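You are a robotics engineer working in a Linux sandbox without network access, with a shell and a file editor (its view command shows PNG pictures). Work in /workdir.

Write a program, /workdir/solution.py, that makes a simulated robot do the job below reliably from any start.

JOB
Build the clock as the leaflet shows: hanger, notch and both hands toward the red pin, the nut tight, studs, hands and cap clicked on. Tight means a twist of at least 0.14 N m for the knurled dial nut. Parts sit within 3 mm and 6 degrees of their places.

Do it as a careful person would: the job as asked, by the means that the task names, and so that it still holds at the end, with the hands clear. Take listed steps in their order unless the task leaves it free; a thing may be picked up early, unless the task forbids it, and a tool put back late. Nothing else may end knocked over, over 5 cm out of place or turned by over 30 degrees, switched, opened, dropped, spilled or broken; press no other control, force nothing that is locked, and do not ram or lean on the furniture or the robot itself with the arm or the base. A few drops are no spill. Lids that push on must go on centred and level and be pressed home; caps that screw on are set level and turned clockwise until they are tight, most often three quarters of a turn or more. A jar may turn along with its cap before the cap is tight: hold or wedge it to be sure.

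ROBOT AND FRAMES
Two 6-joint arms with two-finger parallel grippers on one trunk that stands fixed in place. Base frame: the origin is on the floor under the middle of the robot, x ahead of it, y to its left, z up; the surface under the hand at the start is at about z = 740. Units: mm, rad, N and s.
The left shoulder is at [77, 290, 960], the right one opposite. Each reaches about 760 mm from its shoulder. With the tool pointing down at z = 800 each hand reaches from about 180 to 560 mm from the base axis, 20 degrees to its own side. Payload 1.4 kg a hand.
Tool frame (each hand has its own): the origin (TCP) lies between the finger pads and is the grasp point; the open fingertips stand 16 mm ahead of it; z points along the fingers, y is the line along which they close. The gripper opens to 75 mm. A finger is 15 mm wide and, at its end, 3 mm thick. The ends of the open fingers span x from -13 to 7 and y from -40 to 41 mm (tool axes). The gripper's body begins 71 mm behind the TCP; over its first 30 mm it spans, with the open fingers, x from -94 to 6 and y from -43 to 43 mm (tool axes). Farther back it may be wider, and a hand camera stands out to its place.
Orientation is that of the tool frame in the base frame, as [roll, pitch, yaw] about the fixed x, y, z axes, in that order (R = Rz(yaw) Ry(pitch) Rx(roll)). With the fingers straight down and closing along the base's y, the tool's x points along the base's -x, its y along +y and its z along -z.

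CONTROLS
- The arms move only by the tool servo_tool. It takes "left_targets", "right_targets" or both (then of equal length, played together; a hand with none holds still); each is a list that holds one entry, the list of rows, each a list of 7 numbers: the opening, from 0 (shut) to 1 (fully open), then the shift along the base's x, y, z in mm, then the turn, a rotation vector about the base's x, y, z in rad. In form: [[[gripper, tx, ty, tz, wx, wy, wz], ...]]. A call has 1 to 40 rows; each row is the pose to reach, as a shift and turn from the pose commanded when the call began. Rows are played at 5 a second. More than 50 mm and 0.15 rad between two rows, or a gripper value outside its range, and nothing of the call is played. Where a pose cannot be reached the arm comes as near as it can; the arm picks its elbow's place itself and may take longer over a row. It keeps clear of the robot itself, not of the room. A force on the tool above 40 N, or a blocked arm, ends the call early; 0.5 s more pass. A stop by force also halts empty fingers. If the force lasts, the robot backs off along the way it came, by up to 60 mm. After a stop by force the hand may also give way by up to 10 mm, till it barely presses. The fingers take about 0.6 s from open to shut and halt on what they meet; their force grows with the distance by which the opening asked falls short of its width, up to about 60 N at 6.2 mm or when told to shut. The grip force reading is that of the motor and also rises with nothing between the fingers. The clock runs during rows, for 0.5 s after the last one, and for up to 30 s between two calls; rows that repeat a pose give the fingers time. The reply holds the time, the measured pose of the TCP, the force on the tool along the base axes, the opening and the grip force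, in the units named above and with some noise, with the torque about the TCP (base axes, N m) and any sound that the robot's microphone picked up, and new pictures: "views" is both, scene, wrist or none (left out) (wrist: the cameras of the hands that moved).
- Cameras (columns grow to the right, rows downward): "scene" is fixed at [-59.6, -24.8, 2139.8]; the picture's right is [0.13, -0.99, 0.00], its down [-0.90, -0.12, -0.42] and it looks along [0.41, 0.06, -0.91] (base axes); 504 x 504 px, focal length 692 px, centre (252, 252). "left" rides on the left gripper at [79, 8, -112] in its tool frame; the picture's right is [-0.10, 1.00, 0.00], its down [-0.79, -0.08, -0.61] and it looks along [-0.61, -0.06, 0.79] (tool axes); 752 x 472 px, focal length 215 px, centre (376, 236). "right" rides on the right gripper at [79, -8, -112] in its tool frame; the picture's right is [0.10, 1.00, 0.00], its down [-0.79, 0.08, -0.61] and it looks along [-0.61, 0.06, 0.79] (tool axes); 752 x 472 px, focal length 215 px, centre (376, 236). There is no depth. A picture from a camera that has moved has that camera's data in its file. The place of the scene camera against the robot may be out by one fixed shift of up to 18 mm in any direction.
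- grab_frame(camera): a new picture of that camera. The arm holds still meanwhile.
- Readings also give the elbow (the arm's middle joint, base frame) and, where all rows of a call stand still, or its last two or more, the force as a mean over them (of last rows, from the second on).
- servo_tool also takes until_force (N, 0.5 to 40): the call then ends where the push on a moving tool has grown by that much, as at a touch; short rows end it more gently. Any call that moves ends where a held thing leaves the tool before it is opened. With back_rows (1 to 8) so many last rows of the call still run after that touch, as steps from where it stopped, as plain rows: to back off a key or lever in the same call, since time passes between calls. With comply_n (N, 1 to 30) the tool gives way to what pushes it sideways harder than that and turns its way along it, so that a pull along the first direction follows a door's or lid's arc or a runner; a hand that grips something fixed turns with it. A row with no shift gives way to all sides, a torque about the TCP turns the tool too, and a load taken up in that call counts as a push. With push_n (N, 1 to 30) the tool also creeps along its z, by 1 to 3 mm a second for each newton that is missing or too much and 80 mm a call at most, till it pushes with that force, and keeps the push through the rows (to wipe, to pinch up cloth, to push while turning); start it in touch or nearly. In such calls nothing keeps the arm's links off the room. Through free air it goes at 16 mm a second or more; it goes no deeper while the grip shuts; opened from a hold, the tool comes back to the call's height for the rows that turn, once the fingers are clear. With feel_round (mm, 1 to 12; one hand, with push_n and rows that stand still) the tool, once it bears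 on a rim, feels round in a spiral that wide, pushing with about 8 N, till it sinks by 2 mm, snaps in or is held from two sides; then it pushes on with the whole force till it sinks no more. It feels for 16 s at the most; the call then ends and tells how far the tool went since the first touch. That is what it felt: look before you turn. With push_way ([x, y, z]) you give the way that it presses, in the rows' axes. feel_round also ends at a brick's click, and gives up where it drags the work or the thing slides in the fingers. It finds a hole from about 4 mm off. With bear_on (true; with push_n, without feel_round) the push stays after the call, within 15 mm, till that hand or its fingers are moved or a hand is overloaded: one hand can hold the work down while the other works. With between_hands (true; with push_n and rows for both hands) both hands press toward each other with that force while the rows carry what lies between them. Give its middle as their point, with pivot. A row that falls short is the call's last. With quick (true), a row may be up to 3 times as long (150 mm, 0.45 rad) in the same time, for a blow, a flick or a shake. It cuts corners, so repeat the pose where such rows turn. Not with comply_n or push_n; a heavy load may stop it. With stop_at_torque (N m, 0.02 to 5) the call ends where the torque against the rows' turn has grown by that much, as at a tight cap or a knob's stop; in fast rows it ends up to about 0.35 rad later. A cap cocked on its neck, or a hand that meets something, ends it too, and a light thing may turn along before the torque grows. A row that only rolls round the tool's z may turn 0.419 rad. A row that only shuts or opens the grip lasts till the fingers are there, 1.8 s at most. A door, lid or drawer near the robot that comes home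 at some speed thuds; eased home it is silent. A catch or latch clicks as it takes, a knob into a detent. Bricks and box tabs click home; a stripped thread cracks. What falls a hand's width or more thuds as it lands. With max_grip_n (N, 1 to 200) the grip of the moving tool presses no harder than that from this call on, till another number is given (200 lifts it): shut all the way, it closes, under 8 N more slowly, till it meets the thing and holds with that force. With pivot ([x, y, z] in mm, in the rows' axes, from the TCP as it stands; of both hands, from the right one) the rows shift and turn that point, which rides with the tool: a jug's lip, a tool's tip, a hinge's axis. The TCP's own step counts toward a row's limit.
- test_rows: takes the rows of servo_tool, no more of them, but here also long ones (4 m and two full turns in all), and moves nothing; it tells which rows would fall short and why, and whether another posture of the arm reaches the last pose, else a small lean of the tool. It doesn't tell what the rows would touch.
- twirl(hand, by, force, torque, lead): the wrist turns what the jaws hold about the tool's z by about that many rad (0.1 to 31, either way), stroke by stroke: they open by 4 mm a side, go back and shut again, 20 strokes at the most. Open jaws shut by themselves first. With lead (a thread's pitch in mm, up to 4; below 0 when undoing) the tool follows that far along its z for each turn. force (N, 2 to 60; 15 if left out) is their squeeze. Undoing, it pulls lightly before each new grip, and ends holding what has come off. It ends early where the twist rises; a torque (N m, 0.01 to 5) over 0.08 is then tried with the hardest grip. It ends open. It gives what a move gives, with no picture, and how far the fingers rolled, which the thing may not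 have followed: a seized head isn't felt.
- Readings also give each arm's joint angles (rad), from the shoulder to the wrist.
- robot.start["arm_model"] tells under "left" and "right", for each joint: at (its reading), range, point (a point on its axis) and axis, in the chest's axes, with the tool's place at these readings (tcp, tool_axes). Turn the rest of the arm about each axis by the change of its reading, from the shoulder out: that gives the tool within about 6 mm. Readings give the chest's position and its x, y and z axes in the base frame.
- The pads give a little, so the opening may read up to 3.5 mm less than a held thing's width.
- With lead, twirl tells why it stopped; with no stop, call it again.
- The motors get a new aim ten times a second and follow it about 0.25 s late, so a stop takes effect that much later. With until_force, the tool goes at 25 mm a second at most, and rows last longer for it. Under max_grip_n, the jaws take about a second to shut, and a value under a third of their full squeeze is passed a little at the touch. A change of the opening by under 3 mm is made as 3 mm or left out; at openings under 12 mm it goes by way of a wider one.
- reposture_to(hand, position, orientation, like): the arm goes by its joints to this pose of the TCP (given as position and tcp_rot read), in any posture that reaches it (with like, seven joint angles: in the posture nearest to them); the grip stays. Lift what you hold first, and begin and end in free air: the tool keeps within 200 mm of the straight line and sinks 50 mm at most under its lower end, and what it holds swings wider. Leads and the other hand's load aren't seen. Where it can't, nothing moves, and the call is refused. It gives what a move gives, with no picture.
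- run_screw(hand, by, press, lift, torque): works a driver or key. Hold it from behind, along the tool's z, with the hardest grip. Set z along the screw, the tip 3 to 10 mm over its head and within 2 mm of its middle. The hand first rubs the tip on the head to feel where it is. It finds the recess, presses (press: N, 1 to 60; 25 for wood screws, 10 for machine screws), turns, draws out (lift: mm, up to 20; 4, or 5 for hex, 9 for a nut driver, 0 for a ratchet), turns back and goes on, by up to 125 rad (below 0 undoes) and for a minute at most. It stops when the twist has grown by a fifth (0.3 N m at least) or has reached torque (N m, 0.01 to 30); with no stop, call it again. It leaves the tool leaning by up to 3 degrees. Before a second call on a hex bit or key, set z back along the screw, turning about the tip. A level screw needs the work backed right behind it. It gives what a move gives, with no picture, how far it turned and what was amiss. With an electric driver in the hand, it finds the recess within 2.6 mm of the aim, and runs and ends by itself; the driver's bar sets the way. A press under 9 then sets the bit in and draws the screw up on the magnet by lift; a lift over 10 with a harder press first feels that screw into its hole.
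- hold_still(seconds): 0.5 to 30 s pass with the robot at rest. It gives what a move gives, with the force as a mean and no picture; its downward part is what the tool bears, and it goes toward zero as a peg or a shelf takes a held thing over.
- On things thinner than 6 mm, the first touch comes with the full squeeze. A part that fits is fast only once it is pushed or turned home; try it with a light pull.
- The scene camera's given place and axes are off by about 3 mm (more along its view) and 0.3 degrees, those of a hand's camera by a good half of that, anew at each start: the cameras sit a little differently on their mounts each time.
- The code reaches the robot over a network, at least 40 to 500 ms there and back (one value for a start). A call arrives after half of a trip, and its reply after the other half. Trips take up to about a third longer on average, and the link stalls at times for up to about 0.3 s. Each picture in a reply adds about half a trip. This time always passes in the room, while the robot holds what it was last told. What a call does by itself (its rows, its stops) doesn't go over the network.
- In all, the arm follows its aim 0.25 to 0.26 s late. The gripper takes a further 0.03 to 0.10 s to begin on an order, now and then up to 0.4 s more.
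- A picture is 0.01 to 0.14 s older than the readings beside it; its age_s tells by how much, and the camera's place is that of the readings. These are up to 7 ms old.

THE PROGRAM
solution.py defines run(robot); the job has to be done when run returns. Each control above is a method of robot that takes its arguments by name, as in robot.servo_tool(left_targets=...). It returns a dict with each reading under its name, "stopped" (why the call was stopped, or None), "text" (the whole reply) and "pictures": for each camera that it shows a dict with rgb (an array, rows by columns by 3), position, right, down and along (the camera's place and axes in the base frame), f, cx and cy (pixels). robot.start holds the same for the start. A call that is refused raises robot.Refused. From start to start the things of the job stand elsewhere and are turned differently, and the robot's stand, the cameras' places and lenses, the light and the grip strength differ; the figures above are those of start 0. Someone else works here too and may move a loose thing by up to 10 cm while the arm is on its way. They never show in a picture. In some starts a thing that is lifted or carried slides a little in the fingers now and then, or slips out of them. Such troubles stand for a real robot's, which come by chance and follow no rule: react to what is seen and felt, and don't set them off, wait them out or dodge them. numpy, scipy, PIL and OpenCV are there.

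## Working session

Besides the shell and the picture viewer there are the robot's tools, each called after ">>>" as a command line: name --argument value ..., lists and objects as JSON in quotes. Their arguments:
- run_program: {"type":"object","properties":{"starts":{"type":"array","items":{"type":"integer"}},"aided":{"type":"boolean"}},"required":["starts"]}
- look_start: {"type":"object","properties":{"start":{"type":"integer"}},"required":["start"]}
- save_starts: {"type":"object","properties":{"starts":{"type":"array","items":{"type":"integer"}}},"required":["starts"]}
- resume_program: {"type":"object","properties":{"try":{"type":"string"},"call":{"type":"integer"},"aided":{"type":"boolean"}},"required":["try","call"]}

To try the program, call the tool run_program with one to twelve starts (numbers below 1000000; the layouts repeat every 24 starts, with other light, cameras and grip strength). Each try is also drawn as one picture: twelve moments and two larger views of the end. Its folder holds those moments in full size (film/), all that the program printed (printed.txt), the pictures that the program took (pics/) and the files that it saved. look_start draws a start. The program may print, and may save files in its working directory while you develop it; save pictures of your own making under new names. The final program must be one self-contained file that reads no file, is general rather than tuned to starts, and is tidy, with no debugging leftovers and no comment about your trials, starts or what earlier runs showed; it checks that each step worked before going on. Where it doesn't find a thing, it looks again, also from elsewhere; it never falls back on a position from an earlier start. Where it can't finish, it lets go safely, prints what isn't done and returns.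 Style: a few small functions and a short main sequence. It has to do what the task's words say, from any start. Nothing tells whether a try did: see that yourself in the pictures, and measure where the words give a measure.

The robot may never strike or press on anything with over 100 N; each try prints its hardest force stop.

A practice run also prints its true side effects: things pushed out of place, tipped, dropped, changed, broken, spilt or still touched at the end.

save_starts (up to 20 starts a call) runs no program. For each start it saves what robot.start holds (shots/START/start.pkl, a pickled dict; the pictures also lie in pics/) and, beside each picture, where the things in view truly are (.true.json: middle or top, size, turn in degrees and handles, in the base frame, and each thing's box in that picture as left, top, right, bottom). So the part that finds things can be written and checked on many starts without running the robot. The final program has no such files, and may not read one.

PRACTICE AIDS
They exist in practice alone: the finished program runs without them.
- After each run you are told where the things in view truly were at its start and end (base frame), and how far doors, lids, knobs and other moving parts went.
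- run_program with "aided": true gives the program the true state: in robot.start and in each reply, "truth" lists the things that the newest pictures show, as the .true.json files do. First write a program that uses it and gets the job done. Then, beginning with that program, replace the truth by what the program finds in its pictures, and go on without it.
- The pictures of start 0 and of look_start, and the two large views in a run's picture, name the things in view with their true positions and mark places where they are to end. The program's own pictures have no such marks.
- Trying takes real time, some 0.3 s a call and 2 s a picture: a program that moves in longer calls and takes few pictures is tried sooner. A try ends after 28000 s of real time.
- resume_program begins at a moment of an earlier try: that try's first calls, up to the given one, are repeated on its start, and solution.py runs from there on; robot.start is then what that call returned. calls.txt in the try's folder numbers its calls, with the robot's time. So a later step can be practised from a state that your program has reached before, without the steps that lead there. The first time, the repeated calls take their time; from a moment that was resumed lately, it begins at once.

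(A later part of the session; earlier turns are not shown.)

```bash
cd /workdir; wc -l src/*.py; cat w/cfg.py; cat w/dev.py; cat src/g_bench.py
```

```text
  156 src/a_geometry.py
  180 src/b_arm.py
   78 src/c_things.py
  224 src/d_vision.py
  200 src/e_survey.py
  148 src/f_planning.py
  133 src/g_bench.py
  185 src/h_handling.py
  292 src/i_steps.py
 1596 total
until=99;resume='058_start0/ck13.pkl';tries=1;landings=14
# development wrapper: logs, checkpoints, resume
import os;os.environ['OPENBLAS_NUM_THREADS']='1';os.environ['OMP_NUM_THREADS']='1'
import sys,pickle,json,glob,time,types,traceback,builtins
M=types.ModuleType('clk');sys.modules['clk']=M
for f in sorted(glob.glob('/workdir/src/*.py')):exec(compile(open(f).read(),f,'exec'),M.__dict__)
import numpy as np,cv2
from numpy.linalg import inv,norm
np.set_printoptions(precision=1,suppress=True,linewidth=200)
CFG={};exec(open('/workdir/w/cfg.py').read(),CFG)
LOG=[];M.TRIES=CFG.get('tries',M.TRIES);M.LANDINGS=CFG.get('landings',M.LANDINGS)
def log(*a):
    open('log.txt','a').write(' '.join(('%.2f'%x if isinstance(x,float) else str(x)) for x in a)+'\n')
def say(*a):
    log('##',*a)
    if not str(a[0]).startswith('  '):builtins.print(*a)
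M.print=say
class Rob:
    def __init__(s,r):s.r=r;s.start=r.start;s.Refused=r.Refused;s.n=0;s.t=0;s.truth=[];s.pics=0
    def __getattr__(s,k):
        f=getattr(s.r,k)
        def g(**kw):
            t0=time.time();o=f(**kw);s.n+=1;open('times.txt','a').write('%d %s %.1f %.1f\n'%(s.n,k,o.get('time',s.t)-s.t,time.time()-t0));s.t=o.get('time',s.t)
            if o.get('truth'):s.truth=o['truth']
            if k=='grab_frame':s.pics+=1
            if o.get('stopped') or o.get('heard') or 'out of reach' in o['text']:log('   !!',s.n,o.get('stopped'),o.get('heard'),' '.join(l for l in o['text'].split('\n') if 'reach' in l)[:400] if 'out of reach' in o['text'] else '',*([o['left_joint angles'],o['right_joint angles']] if 'out of reach' in o['text'] else []))
            return o
        return g
R=None
def tru(name,near=None):
    c=[t for t in R.truth if (name in t['name'] and not(name=='dial' and ('nut' in t['name'] or 'washer' in t['name'] or 'stud' in t['name'])))]
    if near is not None:c.sort(key=lambda t:norm(np.array(t['centre'][:2])-near[:2]))
    return 'TRUE %s yaw %s tilt %s'%(c[0]['centre'],c[0].get('yaw'),c[0].get('tilt')) if c else ''
def desc(T):return '%s h%.0f t%.0f r%.0f'%(M.place(T),M.wrapped(M.heading_of(T[:3,1])-90),np.degrees(np.arcsin(-T[2,0])),np.degrees(np.arcsin(T[2,1])))
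def wrap(owner,name,pre=None,post=None):
    f=getattr(owner,name)
    def g(*a,**k):
        if pre:pre(*a,**k)
        o=f(*a,**k)
        if post:post(o,*a,**k)
        return o
    setattr(owner,name,g)
wrap(M,'pick',lambda b,a,t,g:log(R.n,'pick',a.name,t.name,M.place(t.pose),'lean %.0f'%M.lean_of(t.pose),desc(t.pose@g)),lambda o,b,a,t,g:log(R.n,'  picked, opening',a.opening,'tool off',M.place(a.tool)-M.place(t.pose@g)))
wrap(M,'put_down',lambda a,p:log(R.n,'put_down',a.name,M.place(p),'lean %.0f'%M.lean_of(p),desc(p@inv(a.hold))))
wrap(M.Bench,'search',lambda b,t:log(R.n,'search',t.name,t.last_seen),lambda o,b,t:log(R.n,'  found',M.place(t.pose),'lean %.0f'%M.lean_of(t.pose),tru(t.name,M.place(t.pose))))
def still(o,b,t,v):log(R.n,'  still',o,None if t.pose is None else M.place(t.pose),'yaw',None if t.pose is None else M.yaw_of(t.pose),tru(t.name,t.last_seen if t.pose is None else M.place(t.pose)))
wrap(M.Bench,'is_still_there',None,still)
H={}
wrap(M,'line_up',lambda b,a,base,s,e:(H.update(h=a.hold),log(R.n,'line_up',a.name,desc(s@inv(a.hold)),'spare %.0f'%a.solve(s@inv(a.hold))[1])),lambda o,b,a,base,s,e:log(R.n,'  hold change',a.held[:3,:3]@M.place(inv(H['h'])@a.hold),'%.1f deg'%M.yaw_of(inv(H['h'])@a.hold),'seat change',M.place(o)-M.place(s),'held',M.place(a.held),tru(a.load.name,M.place(s))))
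wrap(M.Arm,'sink',None,lambda o,a,p,*r,**k:log(R.n,'    sink',a.name[0],M.place(a.held)-M.place(p),'F',a.reply[a.name+'_force']))
wrap(M.Arm,'press',None,lambda o,a,f:log(R.n,'    press',a.name[0],f,M.place(a.held),'F',a.reply[a.name+'_force'],a.heard))
wrap(M.Arm,'push',lambda a,f:H.update(p=M.place(a.held)),lambda o,a,f:log(R.n,'    push',a.name[0],f,'moved',M.place(a.held)-H['p'],a.heard))
wrap(M.Arm,'can_follow',None,lambda o,a,p:log(R.n,'    can_follow',o,desc(a.true_pose(p[-1]))))
wrap(M,'build_in',lambda b,a,base,s:H.update(n=a.load.name),lambda o,b,a,base,s:log(R.n,'  built',M.place(s),tru(H['n'],M.place(s))))
wrap(M.Arm,'set_gap',None,lambda o,a,g,*r:CFG.get('gaps') and log(R.n,'    gap',g,a.opening,desc(a.tool)))
FITS=[]
def fitlog(o,t,views,*a,**k):
    if len(views)==1 and CFG.get('draw',1) and H.get('on'):
        v=views[0];FITS.append((R.n,t.name,t.pose,t.pieces,o,v))
wrap(M,'fit',None,fitlog)
def flush():
    seen={}
    for n,name,pose,pieces,o,v in FITS:
        seen.setdefault(n,dict(rgb=cv2.imencode('.jpg',v.rgb,[1,97])[1],camera=v.camera,tool=v.tool,q=v.q,gap=v.gap,arm=v.arm.name,f=v.focus,mid=v.middle,fits=[]))['fits'].append((name,pose,o))
    for n,d in seen.items():pickle.dump(d,open(f'v{n}.pkl','wb'))
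    FITS.clear()
def save(b,k):
    b.robot=None
    for a in b.arms:a.robot=None;a.reply={x:y for x,y in a.reply.items() if x!='pictures'}
    pickle.dump((b,k,R.n),open(f'ck{k}.pkl','wb'))
    b.robot=R
    for a in b.arms:a.robot=R
def run(robot):
    global R
    R=Rob(robot);t0=time.time()
    if CFG.get('resume'):
        b,k,R.n=pickle.load(open('/workdir/runs/'+CFG['resume'],'rb'));b.robot=R
        for a in b.arms:a.robot=R
        b.__dict__.setdefault('table',np.ones(M.MAP_SIZE,bool))
        for t in b.things()+b.loose:t.__dict__.setdefault('has_fallen',False)
    else:b,k=M.Bench(R),0
    try:
        while k<min(len(M.STEPS),CFG.get('until',99)):
            H['on']=k>0
            log('=====',k,M.STEPS[k][0],'call',R.n,'time',R.t,'real %.0f'%(time.time()-t0))
            ok=M.attempt(b,M.STEPS[k][1]);flush()
            if not ok:break
            if k==0:
                for t in b.things():log('   ',t.name,M.place(t.pose),'yaw %.1f lean %.0f'%(M.yaw_of(t.pose),M.lean_of(t.pose)))
                log('    missing',[t.name for t in b.loose+[b.rack,b.rail] if t.pose is None])
            k+=1;save(b,k)
        if CFG.get('extra'):CFG['extra'](M,b,R,log)
        for a in b.arms:M.attempt(b,lambda b:b.park(a))
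    except Exception:
        flush();say(traceback.format_exc()[-900:])
    say('END at step',k,'of',len(M.STEPS),'calls',R.n,'time',R.t,'real %.0f'%(time.time()-t0))


# ------------------------------------------------------------------- the bench

PARTS = ("movement", "minute hand", "hour hand", "rubber washer", "nut", "brass washer", "cap") + ("stud",) * 4
CUP_TOP = TABLE + 52

# Poses to look from: bearing, distance from the arm's root, height, heading off the bearing, tilt
# and roll. They are given for the left arm and mirrored for the right one.
PARK = (50, 300, 970, 0, 0, 0)
LOOKS = ((45, 330, 960, 0, 5, 0), (35, 300, 890, 10, -10, -20), (30, 450, 920, -10, 20, 30), (20, 320, 940, -25, 30, -10),
         (0, 485, 900, 15, 13, -15), (-5, 540, 890, -10, 42, 50), (-10, 400, 875, 50, 30, -5),
         (-10, 300, 875, 0, -12, -50), (-20, 460, 965, 0, 22, 10), (-30, 455, 880, 75, 5, 15),
         (-35, 520, 875, -70, 30, 15), (-38, 520, 875, 0, 18, -15), (-45, 400, 875, 25, 40, -45),
         (-55, 340, 890, 15, 0, 55), (-58, 440, 960, -15, 15, 0))


def outlook(arm, look):
    bearing, distance, height, heading, tilt, roll = look
    spot = place(arm.root @ about(Z, arm.side * bearing) @ frame(distance * X))
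    return frame((*spot[:2], height)) @ attitude(arm.side * (bearing + heading), tilt, arm.side * roll)


class Bench:
    """The arms and what they know of the things before them."""

    def __init__(self, robot):
        self.robot, self.arms = robot, [Arm(robot, "left"), Arm(robot, "right")]
        self.jig, self.dial, self.cup, self.rack, self.rail = (
            Thing(name) for name in ("jig", "dial", "cup", "rack", "rail"))
        self.loose, self.built = [Thing(name) for name in PARTS], []
        self.table, self.leaflet = np.ones(MAP_SIZE, bool), np.zeros(MAP_SIZE, bool)

    def things(self, *but):
        every = [self.jig, self.dial, self.cup, self.rack, self.rail] + self.loose + self.built
        return [thing for thing in every if thing.pose is not None and thing not in but]

    def tops(self, things):
        return np.maximum(relief(things + [TRUNK]), np.float32(np.where(self.leaflet, 2000, TABLE - 4)))

    def other(self, arm):
        return self.arms[arm is self.arms[0]]

    def park(self, arm):
        if not arm.parked:
            arm.rise()
            arm.hold = np.eye(4)
            arm.travel(outlook(arm, PARK))
            arm.rise()
            arm.parked = True

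    def picture(self, arm):
        return View(arm, self.robot.grab_frame(camera=arm.name)["pictures"][arm.name])

    def look(self, arm):
        return self.picture(arm).blank_gripper()

    def picture_from(self, arm, tool, gap):
        self.park(self.other(arm))
        arm.rise()
        arm.hold, arm.gap = np.eye(4), gap
        arm.travel(tool)
        return self.picture(arm)

    def survey(self):
        """Looks the table over with both hands, calibrates the arms and finds the things."""
        views = []
        for arm in self.arms:
            View(arm, self.robot.start["pictures"][arm.name])
            own = [self.picture_from(arm, outlook(arm, look), 30 if k % 5 == 2 else 75)
                   for k, look in enumerate(LOOKS)]
            calibrate_mount(arm, own)
            views += [view.blank_gripper() for view in own]
        calibrate_roughly(self.arms, views)
        for _ in range(2):
            for thing in self.things():
                thing.pose = None
            self.table = table_map(views)
            for thing in (self.jig, self.dial):
                if not self.find(thing, views, .35):
                    self.search(thing)
            self.leaflet = leaflet_map(views, self.jig)
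            self.cup.pose = raised(self.dial.pose, TABLE - CUP_TOP)
            for thing in [self.rack, self.rail] + self.loose:
                thing.last_seen = place(self.cup.pose)
                self.find(thing, views, .35)
            calibrate_finely(self.arms, views, self.things())

    def floors(self, thing):
        """The level tops on which a thing may lie: their heights, and the cells where it can't."""
        others = [other for other in self.things(thing, self.dial)
                  if (thing.name, other.name) not in (("stud", "nut"), ("dial", "cup"))]
        yield CUP_TOP if thing is self.dial else TABLE, ~self.table | self.leaflet | footprint(others)
        if thing.has_fallen:
            tops = relief(self.things(thing))
            for top, cells in zip(*np.unique(tops[tops > 0], return_counts=True)):
                if cells > 500:
                    yield float(top), tops != top

    def find(self, thing, views, least):
        """Looks for a thing all over the views; tells whether it was found."""
        size, results = np.ptp(thing.pieces[0][1][:, 1]), [(least, None)]
        for k, (floor, taken) in enumerate(self.floors(thing)):
            for spot in likely_spots(thing, views, taken, floor):
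                match, pose = locate(thing, views, spot, stances(thing), max(3, size / 14))
                results.append((match - .1 * (k > 0), pose))
                if match > SURE:
                    break
        thing.pose = max(results, key=lambda result: result[0])[1]
        return thing.pose is not None

    def search(self, thing):
        """Looks for a thing from one place after another, beginning where it was last."""
        tour = [(arm, outlook(arm, look)) for arm in self.arms for look in LOOKS]
        tour.sort(key=lambda stop: norm(place(stop[1] @ frame(60 * Z))[:2] - thing.last_seen[:2]))
        views = []
        for arm, tool in tour:
            views.append(self.picture_from(arm, tool, 60).blank_gripper())
            if self.find(thing, views, max(.62 - .03 * len(views), .35)):
                if thing.name != "stud" or sum(view.shows(place(thing.pose)) for view in views) > 1.7:
                    return
        thing.pose = None
        raise Trouble(f"the {thing.name} can't be found")

    def is_still_there(self, thing, view):
        """Sets a loose thing's pose anew from a close view; tells whether it is as it was."""
        before, spot = thing.pose, place(thing.pose) * (1, 1, 0) + thing.floor * Z
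        groups = [(frame(-spot) @ before)[None]] + stances(thing) * (thing.name != "stud")
        view.allow_for_glare(thing)
        match, thing.pose = locate(thing, [view], spot, groups, 4)
        if match < .45:
            thing.lose(spot)
        return match >= .45 and norm(thing.corners() - thing.corners(before), axis=1).max() < 6
```

```bash
cd /workdir; cat src/h_handling.py
```

```text
# -------------------------------------------------------------------- handling

NIMBLE = np.array([.1, .3, .3, 1, 1, .2])       # how well each joint does for small steps
LANDINGS = 24
RUB = 2.2 * np.array([(0, 0), (1, 0), (-1, 0), (0, 1), (0, -1), (0, 0)])


class Moved(Trouble):
    """A thing isn't as it was when its move was planned."""


def pick(bench, arm, thing, grasp):
    """Takes a part off the table, after a last look at it."""
    width, height, squeeze = GRIPS[thing.name]
    bench.park(bench.other(arm))
    arm.rise()
    arm.hold, arm.gap = inv(grasp), width + ROOM
    arm.travel(raised(thing.pose, 30))
    if not bench.is_still_there(thing, bench.look(arm)):
        raise Moved(f"the {thing.name} has moved")
    arm.move(*arm.posture(raised(thing.pose, np.array([23, 16]))), step=6)
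    arm.trim(AXES @ Y)
    flat = height < 5
    left = arm.sink(raised(thing.pose, -4 * flat), 1 + 3 * flat, give=3)
    arm.droop = np.zeros(6)
    if arm.held[2, 3] > thing.pose[2, 3] + 4.5:
        thing.lose(place(thing.pose))
        raise Trouble(f"the fingers don't get down to the {thing.name}")
    if left > 1:
        arm.press(1.5 * flat)
    arm.set_gap(0, squeeze)
    if not -5.5 < arm.opening - width < 6:
        arm.set_gap(width + ROOM)
        thing.lose(place(thing.pose))
        raise Trouble(f"the fingers missed the {thing.name}")
    arm.hold = inv(arm.tool) @ thing.pose
    arm.hold = frame(-place(arm.hold @ frame(height * Z)) * Y) @ arm.hold
    arm.load, arm.taken = thing, (arm.held, arm.hold, arm.opening)


def bring(arm, pose):
    """Carries the load to a pose and makes sure that it is still there."""
    arm.travel(pose)
    if arm.opening < arm.taken[2] / 2:
        raise Trouble(f"the {arm.load.name} has slipped out")


def let_go(arm, pose):
    """Opens the fingers on the load, which stays in that pose."""
    arm.set_gap(GRIPS[arm.load.name][0] + ROOM)
    arm.load.pose, arm.load = pose, None


def let_go_of_dial(arm, pose, gap):
    """Opens the fingers that far and draws them off the dial's rim."""
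    arm.set_gap(gap)
    arm.load.pose, arm.load, arm.droop = pose, None, np.zeros(6)
    tool = arm.tool if gap < 20 else pose @ inv(arm.hold)
    arm.move(*arm.solve(tool @ frame(np.outer((0, -15, -32), Z)))[0], step=6)


def put_down(arm, pose):
    bring(arm, raised(pose, 14))
    arm.sink(raised(pose, -4), 3, give=3)
    arm.press(0)
    if arm.load.name == "dial":
        return let_go_of_dial(arm, pose, 33)
    part = arm.load
    let_go(arm, frame((place(arm.held) - place(pose)) * (1, 1, 0)) @ pose)
    if part.name == "stud":
        part.lose(place(part.pose))


def recover(bench):
    """Puts back what the arms hold, notes what they have lost, and raises them."""
    for arm in bench.arms:
        if arm.load is not None and arm.opening < arm.taken[2] / 2:
            arm.load.lose(place(arm.held), has_fallen=True)
            arm.load, arm.droop = None, np.zeros(6)
    for arm in bench.arms * 2:
        with suppress(Trouble):
            arm.rise()
    for arm in bench.arms:
        if arm.load is not None:
            bench.park(bench.other(arm))
            pose, arm.hold, _ = arm.taken
            put_down(arm, pose)
            arm.rise()


def set_aside(bench, thing, tops_later):
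    """Moves a part, or else a neighbour that is in its way, to a free spot; tells if it could."""
    around = sorted((norm(place(other.pose) - place(thing.pose)), k)
                    for k, other in enumerate(bench.loose) if other.pose is not None)
    for part in [bench.loose[k] for distance, k in around if distance < 50]:
        tops = bench.tops(bench.things(part))
        move = move_aside(bench.arms, part, tops, np.maximum(tops, tops_later))
        if move:
            arm, grasp, spot, _ = move
            pick(bench, arm, part, grasp)
            put_down(arm, spot)
            return True
    return False


def fetch(bench, thing, seats, toll=None):
    """Takes a part so that it can go to one of its seats; gives the arm and that seat."""
    for _ in range(12):
        if thing.pose is None:
            bench.search(thing)
        tops = bench.tops(bench.things(thing))
        tops[abs(tops - thing.floor) < 1] -= 4
        move = next_move(bench.arms, thing, seats, tops, toll)
        try:
            if move:
                arm, grasp, target, is_seat = move
                pick(bench, arm, thing, grasp)
                if is_seat:
                    return arm, target
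                put_down(arm, target)
            elif not set_aside(bench, thing, tops):
                break
        except Moved:
            continue
    raise Trouble(f"there is no way to take the {thing.name}")


def as_seen(thing, view):
    """A fixed thing's pose as one view has it, which goes best with that posture of the arm."""
    seen = Thing(thing.name, thing.pose)
    return seen.pose if fit(seen, [view], (3, 3, 1, 0, 0, .02)) > .3 else thing.pose


def line_up(bench, arm, base, seat, entry):
    """Brings the load over its seat on a base; sees how it sits in the fingers, and gives the
    seat as it is seen from there."""
    bring(arm, raised(seat, entry + 14))
    view, load = bench.look(arm), Thing(arm.load.name, arm.held)
    if fit(load, [view], (2, 2, 2, 0, 0, .1)) > .35:
        ray, slid = place(load.pose) - place(view.camera), place(load.pose) - place(arm.held)
        arm.hold = inv(arm.tool) @ frame(-.85 * ray * (ray @ slid) / (ray @ ray)) @ load.pose
    view.labels[view.cover(load.pieces, load.pose, 5)] = UNSEEN
    return as_seen(base, view) @ inv(base.pose) @ seat


def landings(arm, seat, entry, capture):
    """Lowers the load onto its seat time after time, each time where the hole most likely is,
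    and rubs it round there; yields the height at which it is held up."""
    offsets = np.moveaxis(np.indices((41, 41)), 0, -1) / 4 - 5
    chance = np.exp(-norm(offsets, axis=-1) ** 2 / 6)
    slopes = jacobian(arm.posture(seat), place(arm.hold))
    steer = (np.linalg.pinv(slopes * NIMBLE[:, None]) * NIMBLE)[:2]
    wanted, shift, level, way = np.zeros(2), np.zeros(2), entry, []
    for count in range(LANDINGS):
        way.append(arm.posture(raised(seat, level + 5)) + shift @ steer)
        rub = RUB @ about(Z, 50 * count)[:2, :2] if count else RUB[:1]
        level = arm.sink(seat, max(level - 5.5, -3), 4.5, (shift + rub) @ steer, way)
        landed = (place(arm.held) - place(seat))[:2]
        yield level
        way = [arm.posture(raised(seat, level + 7)) + shift @ steer]
        chance *= 1 - .8 * np.exp(-(norm(offsets - landed, axis=-1) / capture) ** 4)
        best = offsets.reshape(-1, 2)[cv2.GaussianBlur(chance, (0, 0), 2.5).argmax()]
        shift, wanted = np.clip(shift + best - wanted + (wanted - landed) / 2, -6, 6), best
    raise Trouble(f"the {arm.load.name} doesn't find its seat")


def slide_on(arm, seat, entry, deep):
    """Threads the load on the shaft till it is no more than deep above its seat."""
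    next(level for level in landings(arm, seat, entry, 1) if level < deep)


def snap_on(arm, seat, entry, capture):
    """Finds the load's hole or pin and pushes it home, till it is heard to snap."""
    deep = 6.4
    for level in landings(arm, raised(seat, -4), entry + 4, capture):
        deep = min(deep + .2, 9.5)
        if "snap" in arm.heard:
            return arm.press(0)
        if level < deep:
            arm.push(23)
            if "snap" in arm.heard:
                return
            deep = level - 1.7
```

```bash
cd /workdir; cat src/i_steps.py
```

```text
# ------------------------------------------------------------------- the steps

SHAFT_TOP = TABLE + 88.5
# The height of each part's underside over the dial's, and how near it must come to go on.
SEATS = {"hour hand": (19, 1), "minute hand": (27, .8), "cap": (35.5, 1)}
TRIES = 4
TIGHT = .24                             # N m as the motors read it, their friction included


def part_named(bench, name):
    """A loose part of that kind: the leftmost of those that have been found."""
    return max((part for part in bench.loose if part.name == name),
               key=lambda part: -np.inf if part.pose is None else part.pose[1, 3])


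def build_in(bench, arm, base, seat):
    """Lets go of the load and looks whether it is on its seat."""
    part = arm.load
    let_go(arm, seat)
    arm.move(*arm.posture(raised(arm.held, np.array([10, 20, 30]))), step=8, rest=3)
    view = bench.look(arm)
    seat_seen = as_seen(base, view) @ inv(base.pose) @ seat
    heights = np.arange(SHAFT_TOP - seat[2, 3])
    likely = agreement(part, [view], raised(seat_seen, heights)) - heights / 200
    seen = Thing(part.name, raised(seat_seen, heights[likely.argmax()]))
    match = fit(seen, [view], (.7, .7, 3, 0, 0, .1))
    print("   built_in", part.name, match, place(inv(seat_seen) @ seen.pose), yaw_of(inv(seat_seen) @ seen.pose))
    if match < .2:
        part.lose(place(seat), has_fallen=True)
        with suppress(Trouble):
            bench.search(part)
        if part.pose is not None:
            raise Trouble(f"the {part.name} has fallen off")
        part.pose = seat
    elif match > .35 and seen.pose[2, 3] > seat_seen[2, 3] + 3.5:
        part.pose = seat @ inv(seat_seen) @ seen.pose
        raise Trouble(f"the {part.name} isn't down on its seat")
    bench.loose.remove(part)
    bench.built.append(part)


def clear_round_jig(bench):
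    """Moves the parts that lie on others, or couldn't be taken once the dial is on the jig."""
    later = Thing("dial", raised(bench.jig.pose, 49))
    for part in [part for part in bench.loose if part.pose is not None]:
        tops = bench.tops(bench.things(part, bench.dial) + [later])
        for _ in range(3):
            if (part.corners()[:, 2].min() < TABLE + 4 and move_aside(bench.arms, part, tops, tops)
                    or not set_aside(bench, part, tops)):
                break
            tops = bench.tops(bench.things(part, bench.dial) + [later])


def seat_movement(bench):
    """Sets the movement into its pocket, one corner first."""
    arm, seat = fetch(bench, part_named(bench, "movement"), raised(bench.jig.pose, 30)[None])
    seat_seen = line_up(bench, arm, bench.jig, seat, 12)
    corner = np.sign(place(inv(seat) @ arm.root)) * (1, 1, 0)
    way = ((-2.5, 14, 7), (-2.5, 0, 7), (3.5, 0, 7), (3.5, -1, 3), (3.5, -4, 0), (0, -4, 0))
    for twist in (0, 1.2, -1.2, 2.4, -2.4):
        for shift, height, lean in way:
            pose = (seat_seen @ about(Z, twist) @ frame((28 + shift) * corner + height * Z)
                    @ about(np.cross(Z, corner) / norm(corner), lean) @ frame(-28 * corner))
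            arm.move(arm.posture(pose), step=2.5)
        print("   movement", place(inv(seat_seen) @ arm.held))
        if arm.held[2, 3] < seat_seen[2, 3] + 2.5:
            return build_in(bench, arm, bench.jig, seat)
        arm.move(arm.posture(raised(seat_seen, 20)), step=6)
    raise Trouble("the movement doesn't go into its pocket")


def put_on_shaft(bench, name, base, height, above, deep):
    """Threads a washer or the nut on the shaft, and lets it go a little above its seat."""
    arm, goal = fetch(bench, part_named(bench, name), raised(base.pose, height + above) @ TURNS)
    entry = SHAFT_TOP - goal[2, 3]
    slide_on(arm, line_up(bench, arm, base, goal, entry), entry, deep)
    build_in(bench, arm, base, raised(goal, -above))


def dial_grasp(bench, seat):
    """The arm and the tool's pose that take the dial's rim from above, and the level hold after."""
    heading, pitch, roll = box(np.arange(0, 360, 3), (12, 17, 22, 27), (90, -90)).T
    level, pitched = attitude(heading, 90, roll), attitude(heading, 90 - pitch, roll)
    rims = 3 * Z - 69 * level[:, :3, 2]
    holds = inv(aimed(rims, level, 16 * Z))
    grasps = aimed(rims - 9 * np.outer(np.tan(np.radians(pitch)), Z), pitched, 16 * Z)
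    goals = seat @ about(np.cross(Z, level[:, :3, 2]), 2.5)
    tools = np.array([bench.dial.pose @ grasps, goals @ inv(holds)])
    maps = [bench.tops(bench.things(bench.dial, bench.cup, *but)) for but in ([], [bench.jig] + bench.built)]
    near = np.max([sunk(carry(poses, hand_points(20)), widened(tops, 12))
                   for poses, tops in zip(tools, maps)], 0)
    tools = np.r_[tools, tools @ frame(-32 * Z)]
    ease = [np.minimum(arm.solve(tools)[1].min(0), 60) - 10 * np.maximum(near + 10, 0) - pitch / 3
            for arm in bench.arms]
    arm, best = np.unravel_index(np.argmax(ease), np.shape(ease))
    return bench.arms[arm], grasps[best], holds[best]


def take_dial(bench, arm, grasp, hold):
    """Takes the dial by its rim; it tips into the plane of the fingers as it leaves the cup."""
    dial = bench.dial
    view = bench.picture_from(arm, dial.pose @ grasp @ frame(-38 * Z), 33).blank_gripper()
    match = fit(dial, [view], (3, 3, 1, 0, 0, .02))
    print("   dial", match, place(dial.pose))
    if match < .3:
        dial.lose(place(dial.pose))
        raise Moved("the dial has moved")
    tool = dial.pose @ grasp
    arm.move(*arm.posture(tool @ frame(np.outer((-25, -10, 0), Z))), step=6)
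    arm.set_gap(0, 15)
    if not 3 < arm.opening < 20:
        arm.set_gap(33)
        arm.move(arm.posture(tool @ frame(-38 * Z)), step=6)
        raise Trouble("the fingers missed the dial")
    arm.move(*arm.posture(raised(tool, np.array([15, 40, 70, 120]))), step=6)
    arm.set_gap(0)
    arm.load, arm.taken, arm.hold = dial, (dial.pose, inv(grasp), 5.5), hold


def mount_dial(bench):
    """One arm carries the dial to the shaft while the other one watches."""
    dial, seat = bench.dial, raised(bench.jig.pose, 49)
    if dial.pose is None:
        bench.search(dial)
    arm, grasp, hold = dial_grasp(bench, raised(seat, 9))
    watcher = bench.other(arm)
    posts = frame(place(seat) + (-60, 130 * watcher.side, 165)) @ attitude(-15 * watcher.side, (20, 30, 40))
    post = posts[np.argmax(np.minimum(watcher.solve(posts)[1], 15))]
    view = bench.picture_from(watcher, post, 10).blank_gripper()
    seat = frame(place(as_seen(bench.built[0], view)) + 19 * Z) @ about(Z, yaw_of(as_seen(bench.jig, view)))
    goal = raised(seat, 9) @ about(np.cross(Z, hold[2, :3]), 2.5)
    entry = SHAFT_TOP - goal[2, 3]
    take_dial(bench, arm, grasp, hold)
    bring(arm, raised(goal, entry + 45))
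    watcher.travel(post)
    for height in (25, 12):
        seen = Thing("dial", arm.held)
        match = fit(seen, [bench.look(watcher)], (10, 10, 10, .1, .1, .1), (12, 8, 5, 3, 2))
        print("   dial in hand", match, place(inv(arm.held) @ seen.pose), np.degrees(turn_of(inv(arm.held) @ seen.pose)),
              "off", place(inv(goal) @ seen.pose), np.degrees(turn_of(inv(goal) @ seen.pose)))
        if match < .35:
            raise Trouble("the dial isn't seen in the hand")
        arm.hold = inv(arm.tool) @ seen.pose
        for above in (height + 5, height):
            arm.trim()
            arm.move(arm.posture(raised(goal, entry + above)), step=4)
    slide_on(arm, goal, entry, 6)
    let_go_of_dial(arm, raised(bench.jig.pose, 49), 14)
    seen = Thing("dial", seat)
    match = fit(seen, [bench.look(watcher)], ANY_WAY)
    off = inv(seat) @ seen.pose
    print("   dial on", match, place(off), np.degrees(turn_of(off)))
    if match < .35 or norm(place(off)) > 3 or lean_of(off) > 2 or abs(yaw_of(off)) > 4:
        raise Trouble("the dial isn't on its seat")


def nut_strokes(bench):
    """The arm and the tool's poses for the best clockwise stroke round the nut."""
    nut, tops, best = bench.built[-1], bench.tops(bench.things(bench.built[-1])), (0,)
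    for arm, tilt in itertools.product(bench.arms, range(15, 50, 5)):
        headings = heading_of(place(nut.pose) - place(arm.root)) + np.arange(80, -81, -5)
        tools = aimed(place(bench.dial.pose) + 15.5 * Z, attitude(headings, tilt), fingertip(tilt))
        spare = arm.solve(tools)[1] * (effort(arm, tools, GRIPS["nut"][0], tops) < np.inf)
        stretch = max(np.split(np.arange(len(tools)), np.flatnonzero(spare < 15)), key=len)[1:]
        merit = np.minimum(spare[stretch], 25).sum() - 2 * tilt
        if merit > best[0]:
            best = merit, arm, tools[stretch]
    if best[0] < 100:
        raise Trouble("there is no way to turn the nut")
    return best[1:]


def tighten_nut(bench):
    """Turns the nut stroke by stroke, and bit by bit once it resists, till it is tight."""
    arm, tools = nut_strokes(bench)
    width, resists, twists = GRIPS["nut"][0], False, []
    view = bench.picture_from(arm, raised(tools[len(tools) // 2], 40), width + ROOM).blank_gripper()
    tools = frame(place(as_seen(bench.dial, view)) - place(bench.dial.pose)) @ tools
    arm.travel(raised(tools[0], 30))
    arm.move(*arm.posture(raised(tools[0], np.array([20, 10, 0]))), step=5)
    stroke = arm.posture(raised(tools[1:], -2))
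    for _ in range(10 * 72 // len(tools)):
        arm.set_gap(0)
        if abs(arm.opening - width) > 4:
            arm.set_gap(width + ROOM)
            raise Trouble("the fingers missed the nut")
        if resists:
            for first in range(0, len(stroke), 2):
                arm.move(*stroke[first:first + 2])
                print("   twist", arm.twist)
                twists += [arm.twist] * (arm.twist > TIGHT)
                if sum(twists) > 1.8 * TIGHT:
                    return arm.set_gap(width + ROOM)
        else:
            try:
                arm.move(*stroke[::3], stroke[-1], stop_at_torque=.14)
                resists = arm.twist > .6 * TIGHT
            except Trouble:
                resists = True
            print("   stroke", arm.twist, resists)
        arm.set_gap(width + ROOM)
        back = tools[:norm(stroke - arm.q, axis=1).argmin() + 1][::-1]
        arm.move(*arm.posture(back[::3]), arm.posture(back[-1]))
    raise Trouble("the nut doesn't get tight")


def holdings(bench, arm, hole):
    """Poses of a tool that holds the dial down against a push at a hole, and their efforts."""
    spots = box(*[np.arange(-45, 46, 22.5)] * 2, (11,))
    spots = spots[(norm(spots[:, :2], axis=1) > 40) & (spots @ hole < norm(hole))]
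    heading, tilt = box(np.arange(-90, 91, 15), np.arange(10, 51, 10)).T
    tools = aimed(carry(bench.dial.pose, spots)[:, None], attitude(heading, tilt), fingertip(tilt))
    tools = tools.reshape(-1, 4, 4)
    cost = effort(arm, tools, 0, bench.tops(bench.things()))
    return tools[cost < 6], cost[cost < 6] / 2


def hold_dial(arm, tools):
    """Presses on the dial with the first of these poses of the tool that the arm can get to."""
    tool = next((tool for tool in tools if arm.can_follow(arm.route(tool))), None)
    if tool is None:
        raise Trouble("there is no room to hold the dial")
    arm.hold, arm.gap = frame(16 * Z), 0
    spot = tool @ arm.hold
    arm.travel(raised(spot, 8))
    arm.sink(raised(spot, -14), 6, give=3)
    arm.press(10)


def put_in_stud(bench, hole):
    """One hand pushes a stud into a hole, while the other keeps the clock from tipping."""
    helps = {arm: holdings(bench, bench.other(arm), hole) for arm in bench.arms}

    def costs(arm, tools):
        return crowding(arm, tools, helps[arm][0]) + helps[arm][1]

    arm, seat = fetch(bench, part_named(bench, "stud"), bench.dial.pose @ frame(hole + Z) @ TURNS,
                      lambda arm, tools: costs(arm, tools).min(1, initial=np.inf))
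    seat_seen = line_up(bench, arm, bench.dial, seat, 5)
    working = raised(seat @ inv(arm.hold), np.array([0, 20]))
    hold_dial(bench.other(arm), helps[arm][0][costs(arm, working).clip(0, 99).sum(0).argsort()[:12]])
    snap_on(arm, seat_seen, 5, 1.3)
    bench.other(arm).press(0)
    build_in(bench, arm, bench.dial, seat)


def click_on(bench, name):
    """Pushes a hand or the cap home on the shaft."""
    height, capture = SEATS[name]
    seats = raised(bench.dial.pose, height) @ (TURNS if name == "cap" else TURNS[:1])
    arm, seat = fetch(bench, part_named(bench, name), seats)
    entry = SHAFT_TOP - seat[2, 3]
    snap_on(arm, line_up(bench, arm, bench.dial, seat, entry), entry, capture)
    build_in(bench, arm, bench.dial, seat)


STEPS = [
    ("finding the parts", Bench.survey),
    ("making room", clear_round_jig),
    ("the movement", seat_movement),
    ("the rubber washer", lambda bench: put_on_shaft(bench, "rubber washer", bench.jig, 46, 4, 20)),
    ("the dial", mount_dial),
    ("the brass washer", lambda bench: put_on_shaft(bench, "brass washer", bench.dial, 6, 4, 11)),
    ("the nut", lambda bench: put_on_shaft(bench, "nut", bench.dial, 13.5, -2, 4.5)),
    ("tightening the nut", tighten_nut),
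    *[(f"stud {k + 1}", lambda bench, hole=hole: put_in_stud(bench, hole)) for k, hole in enumerate(STUD_HOLES)],
    *[(f"the {name}", lambda bench, name=name: click_on(bench, name)) for name in SEATS],
]


def attempt(bench, step):
    """Does a step, and does it again if it goes wrong; tells whether it was done."""
    for _ in range(TRIES):
        try:
            recover(bench)
            step(bench)
            return True
        except (Trouble, bench.robot.Refused) as trouble:
            print(trouble)
    return False


def run(robot):
    bench = Bench(robot)
    to_do = list(STEPS)
    while to_do and attempt(bench, to_do[0][1]):
        to_do.pop(0)
    for arm in bench.arms:
        attempt(bench, lambda bench: bench.park(arm))
    print("Not done: " + ", ".join(name for name, _ in to_do) if to_do else "The clock is built.")
```

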